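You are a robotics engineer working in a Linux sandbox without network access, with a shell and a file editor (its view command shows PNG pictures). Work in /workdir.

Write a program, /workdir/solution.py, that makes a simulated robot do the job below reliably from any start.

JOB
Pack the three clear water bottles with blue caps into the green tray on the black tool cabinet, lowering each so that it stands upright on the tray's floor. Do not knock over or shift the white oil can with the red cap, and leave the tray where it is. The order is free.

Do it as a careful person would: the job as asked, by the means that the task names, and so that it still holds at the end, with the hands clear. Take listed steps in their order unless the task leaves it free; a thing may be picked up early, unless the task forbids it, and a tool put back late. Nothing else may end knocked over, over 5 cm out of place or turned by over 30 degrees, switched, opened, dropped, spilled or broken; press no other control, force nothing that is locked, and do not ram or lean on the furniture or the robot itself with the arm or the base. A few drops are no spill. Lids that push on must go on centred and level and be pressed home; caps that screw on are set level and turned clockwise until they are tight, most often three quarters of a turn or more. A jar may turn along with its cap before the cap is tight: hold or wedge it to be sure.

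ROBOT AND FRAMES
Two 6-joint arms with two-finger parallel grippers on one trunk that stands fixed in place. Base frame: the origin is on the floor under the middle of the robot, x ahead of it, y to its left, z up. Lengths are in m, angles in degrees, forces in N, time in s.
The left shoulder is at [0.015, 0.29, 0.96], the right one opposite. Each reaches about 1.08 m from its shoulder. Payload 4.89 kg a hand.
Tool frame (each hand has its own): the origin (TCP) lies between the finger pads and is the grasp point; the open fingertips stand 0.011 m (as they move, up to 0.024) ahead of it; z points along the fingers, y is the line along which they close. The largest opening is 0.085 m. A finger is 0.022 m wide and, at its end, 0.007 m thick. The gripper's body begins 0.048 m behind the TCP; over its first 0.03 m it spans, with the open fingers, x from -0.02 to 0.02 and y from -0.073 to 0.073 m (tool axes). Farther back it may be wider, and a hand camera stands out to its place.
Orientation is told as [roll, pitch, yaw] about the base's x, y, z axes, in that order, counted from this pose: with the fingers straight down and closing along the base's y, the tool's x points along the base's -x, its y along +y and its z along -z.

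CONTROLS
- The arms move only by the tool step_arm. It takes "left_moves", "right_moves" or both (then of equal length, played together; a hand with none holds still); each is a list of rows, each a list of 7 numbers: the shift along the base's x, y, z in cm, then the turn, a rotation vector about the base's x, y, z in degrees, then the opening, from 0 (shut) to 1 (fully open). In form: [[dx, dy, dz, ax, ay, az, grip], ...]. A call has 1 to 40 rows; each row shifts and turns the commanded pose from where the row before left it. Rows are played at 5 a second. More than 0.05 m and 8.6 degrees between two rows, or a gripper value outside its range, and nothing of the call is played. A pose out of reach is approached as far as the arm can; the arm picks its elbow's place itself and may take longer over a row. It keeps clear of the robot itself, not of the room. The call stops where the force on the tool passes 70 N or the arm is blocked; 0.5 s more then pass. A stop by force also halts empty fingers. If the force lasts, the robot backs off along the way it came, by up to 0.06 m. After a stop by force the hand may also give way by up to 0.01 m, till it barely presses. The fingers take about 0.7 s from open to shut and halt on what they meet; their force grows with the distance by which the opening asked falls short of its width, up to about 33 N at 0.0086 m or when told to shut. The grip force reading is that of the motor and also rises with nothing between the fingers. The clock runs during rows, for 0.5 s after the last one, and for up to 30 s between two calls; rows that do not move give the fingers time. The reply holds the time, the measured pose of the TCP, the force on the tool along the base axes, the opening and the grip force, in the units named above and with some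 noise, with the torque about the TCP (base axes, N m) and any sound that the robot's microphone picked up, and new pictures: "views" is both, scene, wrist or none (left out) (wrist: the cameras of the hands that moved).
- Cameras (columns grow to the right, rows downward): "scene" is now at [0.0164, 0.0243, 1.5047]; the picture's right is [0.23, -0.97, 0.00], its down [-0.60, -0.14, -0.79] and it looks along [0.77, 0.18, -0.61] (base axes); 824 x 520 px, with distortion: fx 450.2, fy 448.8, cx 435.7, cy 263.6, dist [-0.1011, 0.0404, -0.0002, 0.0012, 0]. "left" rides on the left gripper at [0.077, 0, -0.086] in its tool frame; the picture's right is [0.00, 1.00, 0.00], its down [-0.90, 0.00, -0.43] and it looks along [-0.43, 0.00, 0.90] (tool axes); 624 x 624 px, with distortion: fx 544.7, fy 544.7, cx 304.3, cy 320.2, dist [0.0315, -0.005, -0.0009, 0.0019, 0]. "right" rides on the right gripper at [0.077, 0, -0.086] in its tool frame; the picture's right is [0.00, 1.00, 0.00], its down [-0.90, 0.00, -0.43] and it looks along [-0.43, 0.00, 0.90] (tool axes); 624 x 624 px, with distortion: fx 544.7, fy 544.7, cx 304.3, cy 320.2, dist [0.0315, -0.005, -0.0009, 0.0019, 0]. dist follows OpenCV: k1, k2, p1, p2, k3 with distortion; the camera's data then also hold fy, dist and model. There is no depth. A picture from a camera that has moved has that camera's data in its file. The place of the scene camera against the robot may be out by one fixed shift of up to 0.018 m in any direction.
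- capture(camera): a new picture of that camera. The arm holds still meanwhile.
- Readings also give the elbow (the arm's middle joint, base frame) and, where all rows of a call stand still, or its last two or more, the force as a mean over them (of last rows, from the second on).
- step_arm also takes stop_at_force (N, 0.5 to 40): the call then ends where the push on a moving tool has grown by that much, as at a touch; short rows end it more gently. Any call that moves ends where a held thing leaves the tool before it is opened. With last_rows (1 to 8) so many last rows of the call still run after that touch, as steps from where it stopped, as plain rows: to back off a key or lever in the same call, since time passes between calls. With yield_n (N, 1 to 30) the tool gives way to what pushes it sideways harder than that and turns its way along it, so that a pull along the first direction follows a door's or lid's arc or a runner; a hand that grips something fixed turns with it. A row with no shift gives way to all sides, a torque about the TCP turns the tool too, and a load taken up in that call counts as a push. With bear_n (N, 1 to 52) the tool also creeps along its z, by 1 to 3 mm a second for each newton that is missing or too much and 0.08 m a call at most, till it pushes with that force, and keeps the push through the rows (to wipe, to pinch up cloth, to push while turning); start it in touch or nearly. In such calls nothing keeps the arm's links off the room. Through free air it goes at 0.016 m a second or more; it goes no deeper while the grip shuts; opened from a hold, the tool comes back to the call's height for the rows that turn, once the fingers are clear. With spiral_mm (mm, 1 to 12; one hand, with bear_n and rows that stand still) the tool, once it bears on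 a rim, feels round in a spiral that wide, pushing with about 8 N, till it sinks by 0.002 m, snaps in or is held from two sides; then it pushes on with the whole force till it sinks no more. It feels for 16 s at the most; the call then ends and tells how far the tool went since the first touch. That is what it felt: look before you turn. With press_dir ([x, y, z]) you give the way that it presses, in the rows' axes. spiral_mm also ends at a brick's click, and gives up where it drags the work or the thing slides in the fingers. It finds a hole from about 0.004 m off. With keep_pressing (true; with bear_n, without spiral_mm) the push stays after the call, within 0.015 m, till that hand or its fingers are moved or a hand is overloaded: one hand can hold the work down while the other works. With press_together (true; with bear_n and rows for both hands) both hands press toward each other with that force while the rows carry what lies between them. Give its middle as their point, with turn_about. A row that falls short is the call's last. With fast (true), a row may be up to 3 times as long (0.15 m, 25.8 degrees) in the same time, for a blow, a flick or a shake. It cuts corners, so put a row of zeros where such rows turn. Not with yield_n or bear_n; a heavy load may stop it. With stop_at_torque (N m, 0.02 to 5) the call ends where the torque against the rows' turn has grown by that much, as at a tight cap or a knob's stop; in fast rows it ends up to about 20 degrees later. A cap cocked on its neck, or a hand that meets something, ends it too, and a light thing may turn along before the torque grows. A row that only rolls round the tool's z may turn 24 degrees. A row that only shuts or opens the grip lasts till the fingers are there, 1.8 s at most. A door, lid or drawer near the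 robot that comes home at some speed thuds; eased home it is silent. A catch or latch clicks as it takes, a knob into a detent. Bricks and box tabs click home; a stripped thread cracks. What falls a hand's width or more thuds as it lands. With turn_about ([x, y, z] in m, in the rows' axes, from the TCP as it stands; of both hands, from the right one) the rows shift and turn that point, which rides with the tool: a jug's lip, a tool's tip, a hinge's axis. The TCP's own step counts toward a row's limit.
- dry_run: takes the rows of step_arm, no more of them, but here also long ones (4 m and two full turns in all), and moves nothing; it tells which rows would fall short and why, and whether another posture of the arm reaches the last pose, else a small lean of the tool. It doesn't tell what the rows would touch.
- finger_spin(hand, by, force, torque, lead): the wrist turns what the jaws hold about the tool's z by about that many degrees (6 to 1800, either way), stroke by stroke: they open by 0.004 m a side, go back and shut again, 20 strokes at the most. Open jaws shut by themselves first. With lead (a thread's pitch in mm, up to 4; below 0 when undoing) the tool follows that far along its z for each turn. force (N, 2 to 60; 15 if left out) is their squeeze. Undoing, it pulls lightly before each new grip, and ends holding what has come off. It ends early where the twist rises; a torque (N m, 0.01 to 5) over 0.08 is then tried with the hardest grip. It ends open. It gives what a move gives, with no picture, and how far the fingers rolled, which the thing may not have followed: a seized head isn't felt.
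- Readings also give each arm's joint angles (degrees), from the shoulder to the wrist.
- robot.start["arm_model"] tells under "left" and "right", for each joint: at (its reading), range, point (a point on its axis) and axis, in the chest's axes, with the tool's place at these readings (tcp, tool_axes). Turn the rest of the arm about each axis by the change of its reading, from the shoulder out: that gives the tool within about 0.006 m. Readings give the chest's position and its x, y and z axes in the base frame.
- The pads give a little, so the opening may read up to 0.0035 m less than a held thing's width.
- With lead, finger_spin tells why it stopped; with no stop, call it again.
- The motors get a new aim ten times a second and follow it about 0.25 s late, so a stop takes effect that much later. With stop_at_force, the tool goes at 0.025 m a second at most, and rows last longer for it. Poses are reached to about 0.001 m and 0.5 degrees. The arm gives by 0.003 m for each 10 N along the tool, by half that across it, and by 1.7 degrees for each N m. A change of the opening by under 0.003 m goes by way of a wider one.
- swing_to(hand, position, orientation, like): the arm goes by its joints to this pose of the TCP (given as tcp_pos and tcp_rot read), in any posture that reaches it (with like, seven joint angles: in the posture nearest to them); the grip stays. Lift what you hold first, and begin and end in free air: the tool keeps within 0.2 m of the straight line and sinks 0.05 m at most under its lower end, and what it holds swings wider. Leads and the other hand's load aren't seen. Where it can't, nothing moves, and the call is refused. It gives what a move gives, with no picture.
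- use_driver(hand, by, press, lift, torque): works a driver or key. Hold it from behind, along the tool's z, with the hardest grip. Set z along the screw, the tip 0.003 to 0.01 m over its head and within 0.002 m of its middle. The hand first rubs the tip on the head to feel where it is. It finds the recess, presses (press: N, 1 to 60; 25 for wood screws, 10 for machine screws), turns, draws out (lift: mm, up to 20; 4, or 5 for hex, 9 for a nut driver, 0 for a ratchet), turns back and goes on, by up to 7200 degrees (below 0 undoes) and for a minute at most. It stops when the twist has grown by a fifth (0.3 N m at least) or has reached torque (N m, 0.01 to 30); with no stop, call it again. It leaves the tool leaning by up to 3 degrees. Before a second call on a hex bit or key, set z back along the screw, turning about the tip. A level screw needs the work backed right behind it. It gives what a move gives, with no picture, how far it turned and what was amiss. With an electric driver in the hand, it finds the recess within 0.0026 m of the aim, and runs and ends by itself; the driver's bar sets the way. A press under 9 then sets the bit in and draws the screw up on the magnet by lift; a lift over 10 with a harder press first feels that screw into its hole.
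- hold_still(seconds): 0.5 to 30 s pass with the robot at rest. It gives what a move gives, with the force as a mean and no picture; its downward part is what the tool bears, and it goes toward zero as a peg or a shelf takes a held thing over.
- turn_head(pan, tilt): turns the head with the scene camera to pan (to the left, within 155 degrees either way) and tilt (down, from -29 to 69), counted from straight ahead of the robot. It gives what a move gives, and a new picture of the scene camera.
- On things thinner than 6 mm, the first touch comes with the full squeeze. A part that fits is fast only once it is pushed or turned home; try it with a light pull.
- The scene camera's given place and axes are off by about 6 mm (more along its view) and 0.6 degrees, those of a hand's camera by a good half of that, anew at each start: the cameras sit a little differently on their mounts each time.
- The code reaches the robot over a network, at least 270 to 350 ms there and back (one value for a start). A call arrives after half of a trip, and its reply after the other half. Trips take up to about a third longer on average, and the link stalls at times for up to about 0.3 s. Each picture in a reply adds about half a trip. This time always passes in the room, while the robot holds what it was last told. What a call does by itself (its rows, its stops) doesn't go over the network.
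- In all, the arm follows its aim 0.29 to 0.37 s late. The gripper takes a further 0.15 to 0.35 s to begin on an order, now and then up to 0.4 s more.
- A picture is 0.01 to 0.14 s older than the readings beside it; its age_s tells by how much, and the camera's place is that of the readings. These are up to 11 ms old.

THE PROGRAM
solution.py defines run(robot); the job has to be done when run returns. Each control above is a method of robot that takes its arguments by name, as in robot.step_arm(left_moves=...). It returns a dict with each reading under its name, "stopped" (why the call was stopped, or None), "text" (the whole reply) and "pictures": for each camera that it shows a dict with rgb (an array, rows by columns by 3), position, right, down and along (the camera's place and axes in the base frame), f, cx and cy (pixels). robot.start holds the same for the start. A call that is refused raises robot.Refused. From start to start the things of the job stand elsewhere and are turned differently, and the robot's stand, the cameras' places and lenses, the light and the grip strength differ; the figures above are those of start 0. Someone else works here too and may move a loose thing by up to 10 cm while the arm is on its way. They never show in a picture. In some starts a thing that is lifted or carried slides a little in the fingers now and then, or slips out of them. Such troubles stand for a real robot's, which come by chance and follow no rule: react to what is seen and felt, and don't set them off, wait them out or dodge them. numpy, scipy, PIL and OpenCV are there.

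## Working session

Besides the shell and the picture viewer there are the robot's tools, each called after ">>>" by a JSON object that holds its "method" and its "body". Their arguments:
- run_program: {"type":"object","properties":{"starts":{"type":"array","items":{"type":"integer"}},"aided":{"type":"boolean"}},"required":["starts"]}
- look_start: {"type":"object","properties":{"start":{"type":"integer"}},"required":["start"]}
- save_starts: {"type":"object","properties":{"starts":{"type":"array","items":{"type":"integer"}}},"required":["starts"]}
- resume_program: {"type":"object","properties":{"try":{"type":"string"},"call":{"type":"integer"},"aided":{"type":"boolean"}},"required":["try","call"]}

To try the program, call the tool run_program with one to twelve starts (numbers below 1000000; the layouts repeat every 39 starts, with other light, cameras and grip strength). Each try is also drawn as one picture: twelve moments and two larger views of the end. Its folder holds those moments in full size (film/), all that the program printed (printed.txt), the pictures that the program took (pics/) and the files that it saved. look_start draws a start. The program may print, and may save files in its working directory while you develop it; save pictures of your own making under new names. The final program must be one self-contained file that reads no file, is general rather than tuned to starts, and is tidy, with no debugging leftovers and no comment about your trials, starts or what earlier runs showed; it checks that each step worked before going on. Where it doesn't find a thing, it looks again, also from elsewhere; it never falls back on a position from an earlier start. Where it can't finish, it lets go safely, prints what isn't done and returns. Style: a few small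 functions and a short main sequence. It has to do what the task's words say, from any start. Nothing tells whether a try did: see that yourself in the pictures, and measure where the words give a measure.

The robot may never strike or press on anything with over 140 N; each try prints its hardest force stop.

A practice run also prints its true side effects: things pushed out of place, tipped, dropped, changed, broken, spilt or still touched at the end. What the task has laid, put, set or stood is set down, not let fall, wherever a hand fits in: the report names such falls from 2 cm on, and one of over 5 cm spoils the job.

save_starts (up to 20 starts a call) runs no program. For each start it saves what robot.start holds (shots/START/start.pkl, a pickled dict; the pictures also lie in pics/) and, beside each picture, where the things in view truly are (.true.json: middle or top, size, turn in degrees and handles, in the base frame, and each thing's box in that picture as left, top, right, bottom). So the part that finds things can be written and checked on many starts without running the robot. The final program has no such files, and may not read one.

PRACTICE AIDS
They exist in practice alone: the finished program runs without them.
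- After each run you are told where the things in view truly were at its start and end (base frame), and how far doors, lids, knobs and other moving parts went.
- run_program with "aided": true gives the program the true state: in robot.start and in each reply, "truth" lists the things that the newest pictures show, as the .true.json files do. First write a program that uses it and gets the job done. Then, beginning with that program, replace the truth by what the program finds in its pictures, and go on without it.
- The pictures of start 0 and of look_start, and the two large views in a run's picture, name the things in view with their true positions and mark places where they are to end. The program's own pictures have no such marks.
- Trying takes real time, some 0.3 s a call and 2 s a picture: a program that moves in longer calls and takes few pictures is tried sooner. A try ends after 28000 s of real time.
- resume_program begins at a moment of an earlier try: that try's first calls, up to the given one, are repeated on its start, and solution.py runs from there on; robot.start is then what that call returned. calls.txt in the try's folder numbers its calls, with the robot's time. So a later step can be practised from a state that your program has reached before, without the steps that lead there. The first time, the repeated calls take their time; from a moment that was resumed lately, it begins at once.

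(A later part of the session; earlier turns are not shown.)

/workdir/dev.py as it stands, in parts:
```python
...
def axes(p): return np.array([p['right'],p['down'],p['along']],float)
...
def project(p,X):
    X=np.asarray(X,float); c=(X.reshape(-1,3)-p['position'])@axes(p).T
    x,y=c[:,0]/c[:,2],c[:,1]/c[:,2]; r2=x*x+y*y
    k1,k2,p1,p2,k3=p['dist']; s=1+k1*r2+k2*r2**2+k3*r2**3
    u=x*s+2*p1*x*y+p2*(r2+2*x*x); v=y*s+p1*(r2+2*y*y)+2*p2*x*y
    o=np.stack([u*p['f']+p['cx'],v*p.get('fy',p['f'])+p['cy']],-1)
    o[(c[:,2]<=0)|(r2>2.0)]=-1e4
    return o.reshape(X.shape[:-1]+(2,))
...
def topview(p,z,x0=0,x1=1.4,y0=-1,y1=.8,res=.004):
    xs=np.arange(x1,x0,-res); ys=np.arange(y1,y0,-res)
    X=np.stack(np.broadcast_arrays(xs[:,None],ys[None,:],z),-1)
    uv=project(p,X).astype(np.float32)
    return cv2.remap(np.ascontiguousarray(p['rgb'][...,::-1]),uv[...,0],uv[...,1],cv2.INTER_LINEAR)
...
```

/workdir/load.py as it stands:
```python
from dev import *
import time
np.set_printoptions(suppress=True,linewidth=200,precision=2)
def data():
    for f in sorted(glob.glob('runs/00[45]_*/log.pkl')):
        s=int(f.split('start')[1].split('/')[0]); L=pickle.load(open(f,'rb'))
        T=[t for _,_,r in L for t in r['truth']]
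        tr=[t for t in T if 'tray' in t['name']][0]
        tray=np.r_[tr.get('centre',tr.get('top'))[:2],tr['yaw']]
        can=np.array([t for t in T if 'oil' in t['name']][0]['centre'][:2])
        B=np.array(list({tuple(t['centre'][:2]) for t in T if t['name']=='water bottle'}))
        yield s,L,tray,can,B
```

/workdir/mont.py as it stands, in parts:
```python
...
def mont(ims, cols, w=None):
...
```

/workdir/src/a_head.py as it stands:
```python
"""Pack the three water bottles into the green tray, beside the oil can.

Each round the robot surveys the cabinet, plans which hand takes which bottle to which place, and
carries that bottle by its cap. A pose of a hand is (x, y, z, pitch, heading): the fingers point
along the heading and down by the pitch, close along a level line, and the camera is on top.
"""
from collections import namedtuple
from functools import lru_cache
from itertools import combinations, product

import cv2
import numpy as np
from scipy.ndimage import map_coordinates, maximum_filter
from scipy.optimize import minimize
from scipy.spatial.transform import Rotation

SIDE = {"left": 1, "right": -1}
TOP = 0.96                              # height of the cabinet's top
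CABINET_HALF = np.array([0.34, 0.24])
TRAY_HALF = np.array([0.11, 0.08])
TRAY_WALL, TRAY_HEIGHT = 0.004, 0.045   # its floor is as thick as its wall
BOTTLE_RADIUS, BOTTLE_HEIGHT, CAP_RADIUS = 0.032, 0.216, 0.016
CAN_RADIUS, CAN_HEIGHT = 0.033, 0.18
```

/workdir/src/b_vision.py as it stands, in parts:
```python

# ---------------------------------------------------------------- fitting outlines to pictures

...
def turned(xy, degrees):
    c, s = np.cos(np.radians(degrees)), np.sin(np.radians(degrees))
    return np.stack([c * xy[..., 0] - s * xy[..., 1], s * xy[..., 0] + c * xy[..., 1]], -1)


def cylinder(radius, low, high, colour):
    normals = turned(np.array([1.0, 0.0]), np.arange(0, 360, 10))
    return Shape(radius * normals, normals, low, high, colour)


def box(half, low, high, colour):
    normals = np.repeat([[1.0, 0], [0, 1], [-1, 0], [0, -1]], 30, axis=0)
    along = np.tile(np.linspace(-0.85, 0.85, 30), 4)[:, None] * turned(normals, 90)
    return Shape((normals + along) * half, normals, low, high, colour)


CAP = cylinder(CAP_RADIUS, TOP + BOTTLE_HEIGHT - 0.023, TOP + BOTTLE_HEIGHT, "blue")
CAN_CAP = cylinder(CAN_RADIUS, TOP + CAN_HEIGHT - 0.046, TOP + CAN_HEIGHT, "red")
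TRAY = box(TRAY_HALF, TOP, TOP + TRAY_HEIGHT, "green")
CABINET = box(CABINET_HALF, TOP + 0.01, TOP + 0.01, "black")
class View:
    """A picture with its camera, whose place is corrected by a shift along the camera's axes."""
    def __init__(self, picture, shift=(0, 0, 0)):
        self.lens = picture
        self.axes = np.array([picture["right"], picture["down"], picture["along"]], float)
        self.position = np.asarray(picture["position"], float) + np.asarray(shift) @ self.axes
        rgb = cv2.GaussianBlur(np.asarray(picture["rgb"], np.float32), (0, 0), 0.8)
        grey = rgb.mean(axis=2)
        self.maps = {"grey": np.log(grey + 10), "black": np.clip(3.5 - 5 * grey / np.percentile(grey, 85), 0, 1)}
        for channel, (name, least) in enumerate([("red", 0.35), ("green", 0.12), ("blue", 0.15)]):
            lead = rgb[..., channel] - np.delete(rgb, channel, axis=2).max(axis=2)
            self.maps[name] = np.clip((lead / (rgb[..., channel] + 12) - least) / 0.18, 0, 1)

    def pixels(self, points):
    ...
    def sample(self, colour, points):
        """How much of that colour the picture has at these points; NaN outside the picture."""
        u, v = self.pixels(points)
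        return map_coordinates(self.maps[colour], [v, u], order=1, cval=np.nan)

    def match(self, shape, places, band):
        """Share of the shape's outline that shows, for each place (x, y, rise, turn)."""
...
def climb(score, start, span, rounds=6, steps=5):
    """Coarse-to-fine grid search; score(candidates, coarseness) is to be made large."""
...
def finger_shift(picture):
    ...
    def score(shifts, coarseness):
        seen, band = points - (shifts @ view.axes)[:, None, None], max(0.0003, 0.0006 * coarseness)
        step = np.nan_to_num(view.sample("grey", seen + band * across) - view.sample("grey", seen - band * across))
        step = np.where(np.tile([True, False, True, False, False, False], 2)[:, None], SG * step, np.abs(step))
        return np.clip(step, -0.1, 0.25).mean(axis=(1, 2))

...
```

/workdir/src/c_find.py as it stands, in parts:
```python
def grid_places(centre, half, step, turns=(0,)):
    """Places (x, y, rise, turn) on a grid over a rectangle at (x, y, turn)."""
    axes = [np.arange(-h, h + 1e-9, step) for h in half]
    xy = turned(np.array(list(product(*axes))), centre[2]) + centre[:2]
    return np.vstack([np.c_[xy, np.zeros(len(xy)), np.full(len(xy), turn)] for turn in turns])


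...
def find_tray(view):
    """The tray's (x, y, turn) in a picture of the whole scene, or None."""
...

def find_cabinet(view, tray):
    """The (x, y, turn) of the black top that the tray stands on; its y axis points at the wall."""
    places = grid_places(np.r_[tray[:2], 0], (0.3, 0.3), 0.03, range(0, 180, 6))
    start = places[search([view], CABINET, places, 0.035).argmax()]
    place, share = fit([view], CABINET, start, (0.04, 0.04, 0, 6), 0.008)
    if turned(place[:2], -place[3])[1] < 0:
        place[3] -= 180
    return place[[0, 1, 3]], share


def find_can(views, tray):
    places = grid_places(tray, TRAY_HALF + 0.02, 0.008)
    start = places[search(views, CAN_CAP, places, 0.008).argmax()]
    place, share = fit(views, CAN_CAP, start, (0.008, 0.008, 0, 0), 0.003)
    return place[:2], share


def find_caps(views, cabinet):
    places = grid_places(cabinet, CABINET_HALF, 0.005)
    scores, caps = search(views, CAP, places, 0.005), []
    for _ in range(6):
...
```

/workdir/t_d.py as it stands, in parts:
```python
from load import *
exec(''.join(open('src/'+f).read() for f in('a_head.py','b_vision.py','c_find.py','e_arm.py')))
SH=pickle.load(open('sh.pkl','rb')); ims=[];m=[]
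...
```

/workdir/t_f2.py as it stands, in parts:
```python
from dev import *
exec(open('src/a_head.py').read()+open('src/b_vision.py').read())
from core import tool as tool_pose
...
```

View /workdir/v/a.png

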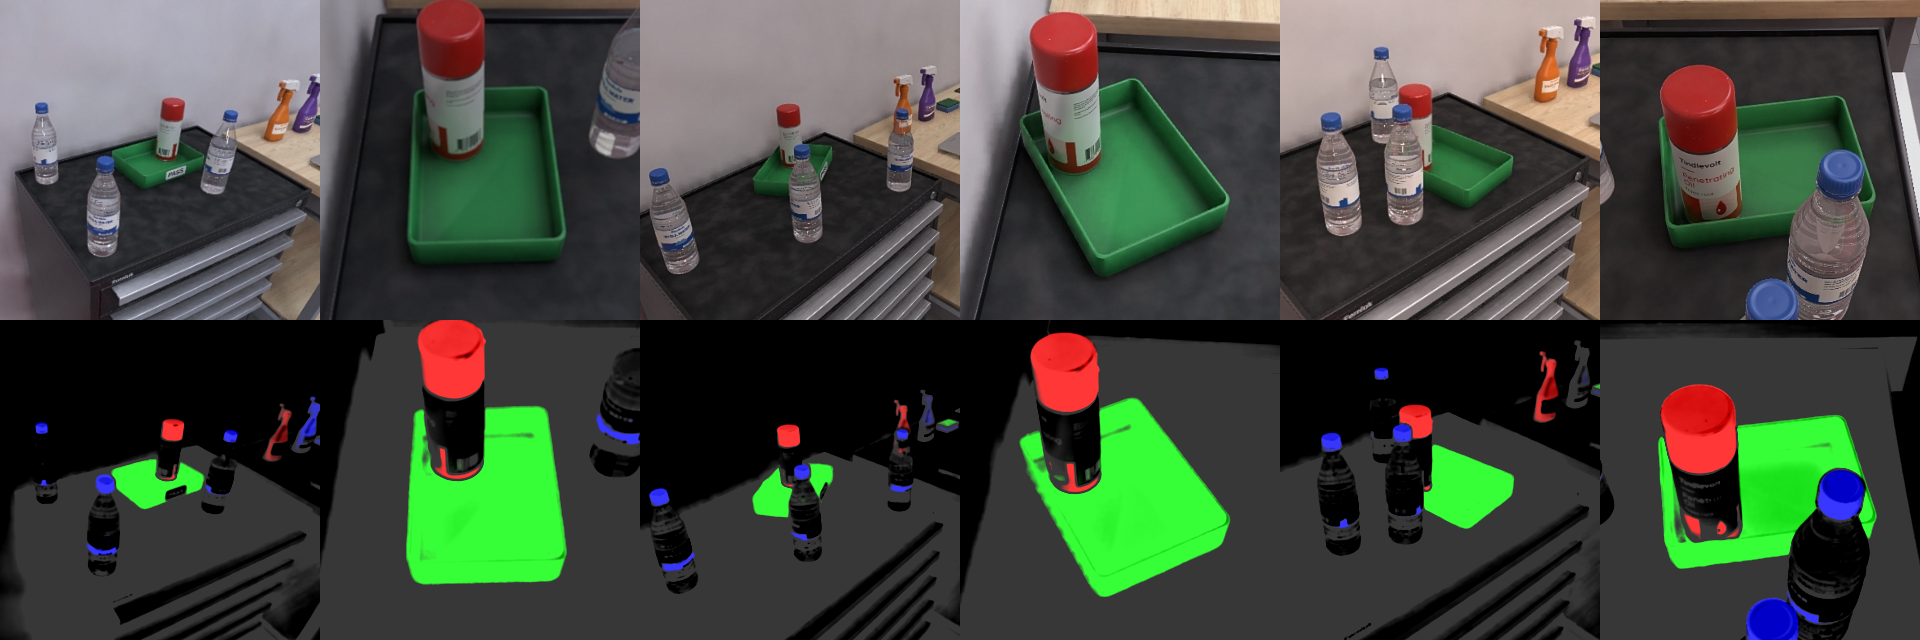

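```bash
cd /workdir; cat > t_e.py <<'E'
from load import *
exec(''.join(open('src/'+f).read() for f in('a_head.py','b_vision.py','c_find.py','e_arm.py')))
SH=pickle.load(open('sh.pkl','rb')); ims=[]; V=[]
for s,L,tray,can,B in data():
    for tag,h,r in L:
        if h=='scene': continue
        p=dict(r['pictures'][h]); p['position']=p['position']+SH[s,h]@axes(p)
        if s==1 and (tag,h) in(('far','left'),('park','right'),('far','right')):
            im=topview(p,.97,.3,.95,-.95,-.05,.0015); im=(255*(im/255.)**.6).astype(np.uint8)
            for x in np.arange(.3,.95,.05): cv2.line(im,(0,int((.95-x)/.0015)),(25,int((.95-x)/.0015)),(0,255,255),1); cv2.putText(im,'%.2f'%x,(28,int((.95-x)/.0015)+4),0,.4,(0,255,255))
            for y in np.arange(-.95,-.05,.05): cv2.line(im,(int((-.05-y)/.0015),0),(int((-.05-y)/.0015),25),(0,255,255),1); cv2.putText(im,'%.0f'%(-100*y),(int((-.05-y)/.0015)-8,38),0,.4,(0,255,255))
            ims.append(im)
        if tag!='park':
            v=View(p); v.lens={k:x for k,x in p.items() if k!='rgb'}; del v.maps['grey'],v.maps['black']; V.append((v,tray,can,B))
cv2.imwrite('v/a.png',mont(ims,3))
def ev(shape,which,band=.0015):
    Q=[];E=[]
    for v,tray,can,B in V:
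        a=np.degrees(np.arctan2(v.axes[2,1],v.axes[2,0]))
        for t in {'tray':[tray],'can':[np.r_[can,0]],'cap':[np.r_[b,0] for b in B]}[which]:
            u,w=v.pixels(np.r_[t[:2],shape.high])
            if not(50<u<570 and 50<w<400): continue
            pl,q=climb(lambda P,c:v.match(shape,P,max(band,.004*c)),[*t[:2],0,t[2]],(.008,.008,0,1.5*(which=='tray')),5)
            Q.append(q);E.append(turned(pl[:2]-t[:2],-a)*1000)
    return '%.3f'%np.mean(Q),np.mean(E,0),np.std(E,0)
for r,lo,hi in[(.033,1.094,1.14),(.033,1.094,1.136),(.033,1.094,1.132),(.032,1.094,1.136),(.034,1.094,1.136),(.033,1.097,1.136),(.033,1.091,1.136)]: print('can',r,lo,hi,*ev(cylinder(r,lo,hi,'red'),'can'))
for r,lo,hi in[(.016,1.153,1.176),(.016,1.155,1.176),(.016,1.153,1.174),(.016,1.155,1.174),(.0152,1.153,1.176),(.0152,1.155,1.175),(.016,1.157,1.174)]: print('cap',r,lo,hi,*ev(cylinder(r,lo,hi,'blue'),'cap'))
for d,lo,hi in[(0,.96,1.005),(0,.963,1.005),(0,.966,1.005),(.001,.963,1.005),(-.001,.963,1.005),(.001,.966,1.005)]: print('tray',d,lo,hi,*ev(box(TRAY_HALF+d,lo,hi,'green'),'tray'))
E
time python3 t_e.py
```

```text
can 0.033 1.094 1.14 0.501 [-0.86 -1.37] [2.9  1.93]
can 0.033 1.094 1.136 0.860 [ 0.76 -1.23] [2.13 1.6 ]
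can 0.033 1.094 1.132 0.766 [ 3.1  -1.33] [2.58 1.81]
can 0.032 1.094 1.136 0.941 [ 0.72 -1.32] [2.12 1.6 ]
can 0.034 1.094 1.136 0.637 [ 0.98 -0.7 ] [2.03 1.54]
can 0.033 1.097 1.136 0.851 [-0.54 -1.27] [2.17 1.47]
can 0.033 1.091 1.136 0.729 [ 2.04 -1.22] [2.2  1.68]
cap 0.016 1.153 1.176 0.567 [ 0.15 -1.55] [2.34 1.62]
cap 0.016 1.155 1.176 0.670 [ 0.99 -1.05] [2.05 1.67]
cap 0.016 1.153 1.174 0.708 [ 2.56 -0.94] [2.39 2.23]
cap 0.016 1.155 1.174 0.867 [ 1.69 -1.19] [1.47 1.49]
cap 0.0152 1.153 1.176 0.756 [ 1.1 -1.3] [1.74 1.2 ]
cap 0.0152 1.155 1.175 0.946 [ 1.21 -1.18] [1.36 1.42]
cap 0.016 1.157 1.174 0.943 [ 0.98 -1.28] [1.29 1.35]
tray 0 0.96 1.005 0.744 [ 1.61 -1.15] [2.08 1.72]
tray 0 0.963 1.005 0.759 [ 0.78 -1.13] [1.99 1.62]
tray 0 0.966 1.005 0.746 [-0.02 -1.14] [1.95 1.54]
tray 0.001 0.963 1.005 0.727 [ 1.23 -1.09] [2.14 1.69]
tray -0.001 0.963 1.005 0.614 [ 0.29 -1.09] [1.96 2.26]
tray 0.001 0.966 1.005 0.759 [ 0.39 -1.08] [1.97 1.61]
real	0m17.917s
user	0m18.070s
sys	0m0.304s
```

View /workdir/v/a.png

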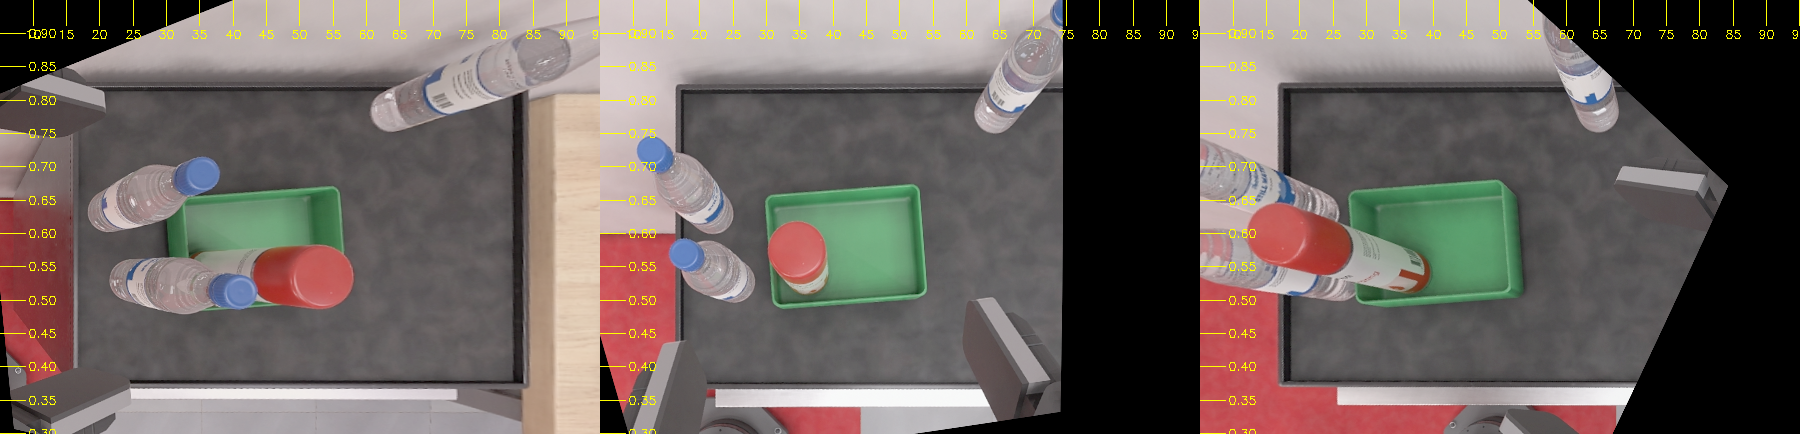

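```bash
cd /workdir; python3 - <<'E'
s=open('src/a_head.py').read()
s=s.replace("[0.34, 0.24]","[0.337, 0.228]")
open('src/a_head.py','w').write(s)
s=open('src/b_vision.py').read()
s=s.replace('CAP = cylinder(CAP_RADIUS, TOP + BOTTLE_HEIGHT - 0.023, TOP + BOTTLE_HEIGHT, "blue")','CAP = cylinder(0.0155, TOP + 0.196, TOP + 0.215, "blue")')
s=s.replace('cylinder(CAN_RADIUS, TOP + CAN_HEIGHT - 0.046, TOP + CAN_HEIGHT, "red")','cylinder(0.032, TOP + 0.135, TOP + 0.176, "red")')
s=s.replace('box(TRAY_HALF, TOP, TOP','box(TRAY_HALF, TOP + 0.004, TOP')
s=s.replace('SG * step','-step')
open('src/b_vision.py','w').write(s)
s=open('src/c_find.py').read()
a=s.index('def find_cabinet'); b=s.index('def find_can')
s=s[:a]+'''def find_cabinet(view, tray):
    """The (x, y, turn) of the black top that the tray stands on; its y axis points at the wall."""
    face = grid_places(np.zeros(3), CABINET_HALF - 0.015, 0.04)[:, :2]

    def score(places, coarseness):
        points = turned(face, places[:, None, 3]) + places[:, None, :2]
        black = view.sample("black", np.dstack([points, np.full(points.shape[:2], TOP)]))
        holds_tray = (np.abs(turned(tray[:2] - places[:, :2], -places[:, 3])) < CABINET_HALF - 0.06).all(axis=1)
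        outline = view.match(CABINET, places, max(0.004, 0.015 * coarseness))
        return outline + np.nan_to_num(black).mean(axis=1) + holds_tray

    places = grid_places(np.r_[tray[:2], 0], (0.3, 0.3), 0.025, range(0, 180, 6))
    start = places[np.concatenate([score(chunk, 1) for chunk in np.array_split(places, 20)]).argmax()]
    place, _ = climb(score, start, (0.03, 0.03, 0, 5))
    if turned(place[:2], -place[3])[1] < 0:
        place[3] -= 180
    return place[[0, 1, 3]]


'''+s[b:]
open('src/c_find.py','w').write(s)
E
cat > t_g.py <<'E'
from load import *
exec(''.join(open('src/'+f).read() for f in('a_head.py','b_vision.py','c_find.py','e_arm.py')))
ims=[]
for s,L,tray,can,B in data():
    p=L[0][2]['pictures']['scene']; v=View(p); t0=time.time()
    tr,a=find_tray(v); cab=find_cabinet(v,tr); cn,c=find_can([v],tr); caps=find_caps([v],cab)
    print(s,cab,'tray %.2f'%a,(tr-tray)*[1000,1000,1],'can %.2f'%c,' '.join(('%.2f'%sh)+('*' if np.linalg.norm(B-x,axis=1).min()<.05 else '') for x,sh in caps),'%.1fs'%(time.time()-t0))
    im=p['rgb'][...,::-1].copy()
    for pl,half,z in((cab,CABINET_HALF,.97),(tr,TRAY_HALF,1.005)):
        P=turned(np.array([[-1,-1],[1,-1],[1,1],[-1,1]])*half,pl[2])+pl[:2]
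        cv2.polylines(im,[project(p,np.c_[P,[z]*4]).round().astype(np.int32)],True,(0,255,255),1)
    u,w=project(p,np.r_[cab[:2],1]).astype(int); ims.append(im[max(w-130,0):w+150,u-200:u+200])
cv2.imwrite('v/a.png',mont(ims,6,320))
E
python3 t_g.py
```

```text
1 [  0.57  -0.55 -90.86] tray 0.60 [ 10.63   7.5  179.28] can 0.88 0.97* 0.93* 0.22 0.21 0.32* 0.17 5.6s
6 [   0.92   -0.1  -133.78] tray 0.51 [29.25 15.81  0.16] can 0.97 0.99 0.49 0.48 0.37 0.37 0.33 3.3s
12 [  0.87   0.09 -44.03] tray 0.30 [ -7.31  33.75 -38.81] can 0.85 0.95* 0.91* 0.81 0.24 0.21 0.13 4.1s
16 [   0.84   -0.06 -134.25] tray 0.50 [-8.62 14.56 -2.09] can 0.94 0.79* 0.48* 0.44 0.33 0.32 0.25 4.5s
22 [  0.83   0.04 -46.98] tray 0.56 [19.81  3.69 -0.97] can 0.98 0.90* 0.86* 0.76* 0.32 0.30 0.18 4.3s
29 [   0.86   -0.01 -133.64] tray 0.60 [ -8.06   7.88 180.66] can 0.84 0.69* 0.35 0.23 0.17 0.14 0.10 3.8s
3 [   0.81   -0.05 -118.36] tray 0.56 [ 16.75  18.5  180.41] can 1.00 0.86* 0.62* 0.25 0.23 0.19 0.16 3.7s
33 [  0.83   0.06 -45.66] tray 0.62 [15.81 13.31  0.38] can 0.98 0.74* 0.60* 0.49* 0.30 0.30 0.04 3.9s
36 [   0.86   -0.08 -134.97] tray 0.44 [ 3.38 -5.56 -1.09] can 0.86 0.97* 0.78* 0.37 0.31 0.37 0.31 3.8s
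38 [   0.9    -0.06 -136.67] tray 0.55 [ 18.38 -18.12 178.47] can 0.75 0.90* 0.72* 0.28 0.22 0.18 0.20 4.5s
7 [   0.85   -0.14 -126.55] tray 0.54 [  -4.37   -5.69 -179.22] can 0.98 0.95* 0.34 0.29 0.28 0.23 0.25 4.9s
8 [  0.73   0.1  -46.12] tray 0.47 [ 32.     4.31 180.03] can 0.66 0.90* 0.86 0.74 0.19 0.14 0.13 4.9s
```

View /workdir/v/a.png

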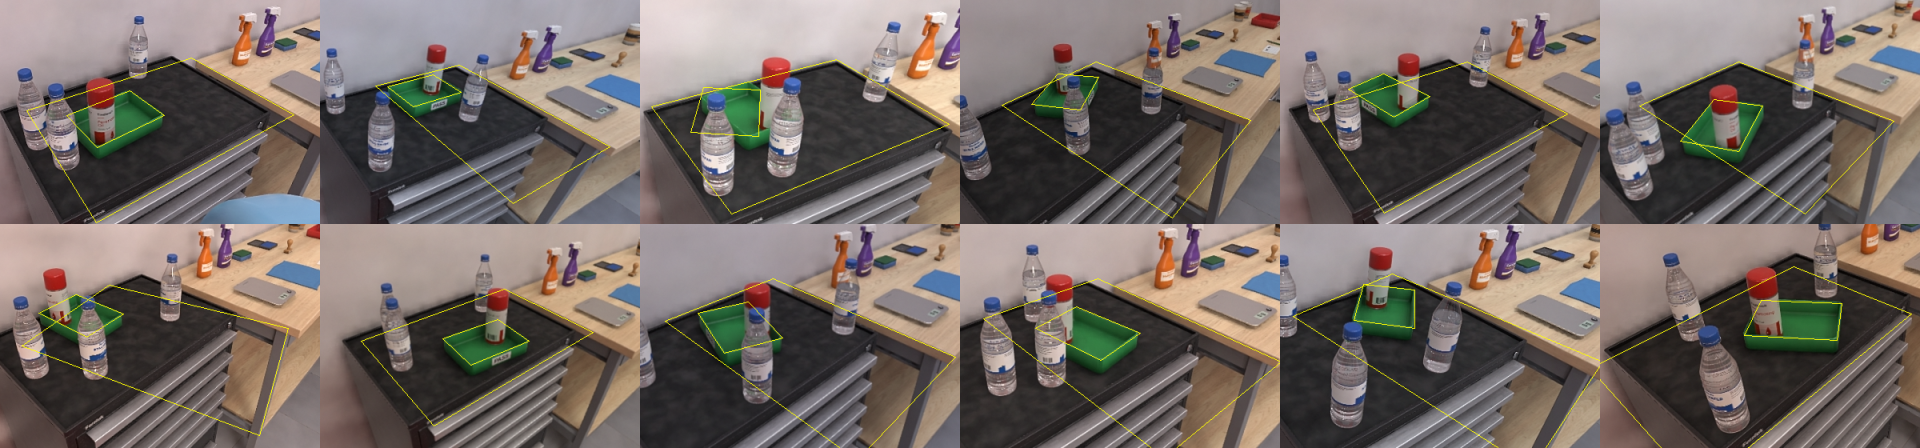

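```bash
cd /workdir && ls && cat src/a_head.py src/b_vision.py src/c_find.py
```

```text
core.py
dev.py
exp1.py
exp2.py
load.py
mont.py
pics
runs
sh.pkl
shots
solution.py
src
start0
t_a.py
t_c.py
t_d.py
t_e.py
t_f.py
t_f2.py
t_g.py
t_s.py
v
"""Pack the three water bottles into the green tray, beside the oil can.

Each round the robot surveys the cabinet, plans which hand takes which bottle to which place, and
carries that bottle by its cap. A pose of a hand is (x, y, z, pitch, heading): the fingers point
along the heading and down by the pitch, close along a level line, and the camera is on top.
"""
from collections import namedtuple
from functools import lru_cache
from itertools import combinations, product

import cv2
import numpy as np
from scipy.ndimage import map_coordinates, maximum_filter
from scipy.optimize import minimize
from scipy.spatial.transform import Rotation

SIDE = {"left": 1, "right": -1}
TOP = 0.96                              # height of the cabinet's top
CABINET_HALF = np.array([0.337, 0.228])
TRAY_HALF = np.array([0.11, 0.08])
TRAY_WALL, TRAY_HEIGHT = 0.004, 0.045   # its floor is as thick as its wall
BOTTLE_RADIUS, BOTTLE_HEIGHT, CAP_RADIUS = 0.032, 0.216, 0.016
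CAN_RADIUS, CAN_HEIGHT = 0.033, 0.18


# ---------------------------------------------------------------- fitting outlines to pictures

Shape = namedtuple("Shape", "points normals low high colour")


def turned(xy, degrees):
    c, s = np.cos(np.radians(degrees)), np.sin(np.radians(degrees))
    return np.stack([c * xy[..., 0] - s * xy[..., 1], s * xy[..., 0] + c * xy[..., 1]], -1)


def cylinder(radius, low, high, colour):
    normals = turned(np.array([1.0, 0.0]), np.arange(0, 360, 10))
    return Shape(radius * normals, normals, low, high, colour)


def box(half, low, high, colour):
    normals = np.repeat([[1.0, 0], [0, 1], [-1, 0], [0, -1]], 30, axis=0)
    along = np.tile(np.linspace(-0.85, 0.85, 30), 4)[:, None] * turned(normals, 90)
    return Shape((normals + along) * half, normals, low, high, colour)


CAP = cylinder(0.0155, TOP + 0.196, TOP + 0.215, "blue")
CAN_CAP = cylinder(0.032, TOP + 0.135, TOP + 0.176, "red")
TRAY = box(TRAY_HALF, TOP + 0.004, TOP + TRAY_HEIGHT, "green")
CABINET = box(CABINET_HALF, TOP + 0.01, TOP + 0.01, "black")


class View:
    """A picture with its camera, whose place is corrected by a shift along the camera's axes."""

    def __init__(self, picture, shift=(0, 0, 0)):
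        self.lens = picture
        self.axes = np.array([picture["right"], picture["down"], picture["along"]], float)
        self.position = np.asarray(picture["position"], float) + np.asarray(shift) @ self.axes
        rgb = cv2.GaussianBlur(np.asarray(picture["rgb"], np.float32), (0, 0), 0.8)
        grey = rgb.mean(axis=2)
        self.maps = {"grey": np.log(grey + 10), "black": np.clip(3.5 - 5 * grey / np.percentile(grey, 85), 0, 1)}
        for channel, (name, least) in enumerate([("red", 0.35), ("green", 0.12), ("blue", 0.15)]):
            lead = rgb[..., channel] - np.delete(rgb, channel, axis=2).max(axis=2)
            self.maps[name] = np.clip((lead / (rgb[..., channel] + 12) - least) / 0.18, 0, 1)

    def pixels(self, points):
        local = (points - self.position) @ self.axes.T
        x, y = (np.clip(local[..., k] / np.maximum(local[..., 2], 1e-3), -1.5, 1.5) for k in (0, 1))
        k1, k2, p1, p2, k3 = self.lens.get("dist", np.zeros(5))
        r2 = x * x + y * y
        scale = 1 + r2 * (k1 + r2 * (k2 + r2 * k3))
        u = x * scale + 2 * p1 * x * y + p2 * (r2 + 2 * x * x)
        v = y * scale + 2 * p2 * x * y + p1 * (r2 + 2 * y * y)
        return u * self.lens["f"] + self.lens["cx"], v * self.lens.get("fy", self.lens["f"]) + self.lens["cy"]

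    def sample(self, colour, points):
        """How much of that colour the picture has at these points; NaN outside the picture."""
        u, v = self.pixels(points)
        return map_coordinates(self.maps[colour], [v, u], order=1, cval=np.nan)

    def match(self, shape, places, band):
        """Share of the shape's outline that shows, for each place (x, y, rise, turn)."""
        normals = turned(shape.normals, places[:, None, 3])
        sight = self.position[:2] - turned(shape.points, places[:, None, 3]) - places[:, None, :2]
        facing = (normals * sight).sum(-1)
        lean = np.clip(0.5 - 2.5 * facing / np.linalg.norm(sight, axis=-1), 0, 1)
        sight = np.dstack([sight, self.position[2] - places[:, None, 2] - shape.low - (shape.high - shape.low) * lean])
        outward = np.dstack([normals * sight[..., 2:], -facing])
        width = np.maximum(band, 1.5 * np.linalg.norm(sight, axis=-1) / self.lens["f"])
        outward *= (width / np.linalg.norm(outward, axis=-1))[..., None]
        edge = self.position - sight
        return np.nan_to_num(self.sample(shape.colour, edge - outward) - self.sample(shape.colour, edge + outward)).mean(1)


def climb(score, start, span, rounds=6, steps=5):
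    """Coarse-to-fine grid search; score(candidates, coarseness) is to be made large."""
    best = np.array(start, float)
    for level in range(rounds):
        grid = [np.linspace(-s, s, steps if s else 1) * 0.5 ** level for s in span]
        candidates = best + np.array(list(product(*grid)))
        values = score(candidates, 0.5 ** level)
        best = candidates[values.argmax()]
    return best, values.max()


def fit(views, shape, start, span, band=0.002):
    """The place (x, y, rise, turn) near start at which the shape suits the views best, and how well."""
    def score(places, coarseness):
        return sum(view.match(shape, places, max(band, 0.5 * span[0] * coarseness)) for view in views)
    return climb(score, start, span)


CAMERA_PLACE = np.array([0.077, 0, -0.086])                                  # in the tool's axes
CAMERA_AXES = np.array([[0, 1, 0], [-0.9028, 0, -0.43], [-0.43, 0, 0.9028]])


def finger_shift(picture):
    """How far a hand's camera is from its given place, going by where it sees the open fingers."""
    pad, face, back = 0.0426, 0.0438, 0.05
    edges = np.array([[(0.011, face, -0.024), (0.011, face, 0.007)], [(0.011, back, 0.007), (0.011, back, -0.024)],
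                      [(0.011, back, -0.0258), (0.011, face, -0.0258)], [(0.011, face, 0.0088), (0.011, back, 0.0088)],
                      [(0.006, pad, 0.0115), (-0.006, pad, 0.0115)], [(-0.011, pad, 0.006), (-0.011, pad, -0.014)]])
    edges = np.vstack([edges, edges[:, ::-1] * (1, -1, 1)])
    view = View(picture)
    points = (np.linspace(edges[:, 0], edges[:, 1], 10, axis=1) - CAMERA_PLACE) @ CAMERA_AXES.T @ view.axes + view.position
    across = np.cross(points[:, -1:] - points[:, :1], points - view.position)
    across /= np.linalg.norm(across, axis=-1, keepdims=True)

    def score(shifts, coarseness):
        seen, band = points - (shifts @ view.axes)[:, None, None], max(0.0003, 0.0006 * coarseness)
        step = np.nan_to_num(view.sample("grey", seen + band * across) - view.sample("grey", seen - band * across))
        step = np.where(np.tile([True, False, True, False, False, False], 2)[:, None], -step, np.abs(step))
        return np.clip(step, -0.1, 0.25).mean(axis=(1, 2))

    coarse, _ = climb(score, np.zeros(3), [0.012] * 3, rounds=1, steps=25)
    return climb(score, coarse, [0.001] * 3, rounds=4)


def grid_places(centre, half, step, turns=(0,)):
    """Places (x, y, rise, turn) on a grid over a rectangle at (x, y, turn)."""
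    axes = [np.arange(-h, h + 1e-9, step) for h in half]
    xy = turned(np.array(list(product(*axes))), centre[2]) + centre[:2]
    return np.vstack([np.c_[xy, np.zeros(len(xy)), np.full(len(xy), turn)] for turn in turns])


def search(views, shape, places, band):
    chunks = np.array_split(places, 1 + len(places) // 2000)
    return np.concatenate([sum(view.match(shape, chunk, band) for view in views) for chunk in chunks])


def find_tray(view):
    """The tray's (x, y, turn) in a picture of the whole scene, or None."""
    places = grid_places(np.array([0.7, 0, 0]), (0.6, 0.9), 0.01)
    green = np.nan_to_num(view.sample("green", places[:, :3] + (0, 0, TOP + TRAY_HEIGHT / 2)))
    near = green > 0.5
    if near.sum() < 40:
        return None
    middle = np.median(places[near, :2], axis=0)
    places = grid_places(np.r_[middle, 0], (0.06, 0.06), 0.01, range(0, 180, 6))
    start = places[search([view], TRAY, places, 0.012).argmax()]
    place, share = fit([view], TRAY, start, (0.012, 0.012, 0, 6), 0.003)
    return place[[0, 1, 3]], share


def find_cabinet(view, tray):
    """The (x, y, turn) of the black top that the tray stands on; its y axis points at the wall."""
    face = grid_places(np.zeros(3), CABINET_HALF - 0.015, 0.04)[:, :2]

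    def score(places, coarseness):
        points = turned(face, places[:, None, 3]) + places[:, None, :2]
        black = view.sample("black", np.dstack([points, np.full(points.shape[:2], TOP)]))
        holds_tray = (np.abs(turned(tray[:2] - places[:, :2], -places[:, 3])) < CABINET_HALF - 0.06).all(axis=1)
        outline = view.match(CABINET, places, max(0.004, 0.015 * coarseness))
        return outline + np.nan_to_num(black).mean(axis=1) + holds_tray

    places = grid_places(np.r_[tray[:2], 0], (0.3, 0.3), 0.025, range(0, 180, 6))
    start = places[np.concatenate([score(chunk, 1) for chunk in np.array_split(places, 20)]).argmax()]
    place, _ = climb(score, start, (0.03, 0.03, 0, 5))
    if turned(place[:2], -place[3])[1] < 0:
        place[3] -= 180
    return place[[0, 1, 3]]


def find_can(views, tray):
    places = grid_places(tray, TRAY_HALF + 0.02, 0.008)
    start = places[search(views, CAN_CAP, places, 0.008).argmax()]
    place, share = fit(views, CAN_CAP, start, (0.008, 0.008, 0, 0), 0.003)
    return place[:2], share


def find_caps(views, cabinet):
    places = grid_places(cabinet, CABINET_HALF, 0.005)
    scores, caps = search(views, CAP, places, 0.005), []
    for _ in range(6):
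        place, share = fit(views, CAP, places[scores.argmax()], (0.005, 0.005, 0, 0), 0.003)
        caps.append((place[:2], share))
        scores[np.linalg.norm(places[:, :2] - place[:2], axis=1) < 0.05] = -1
    return caps
```

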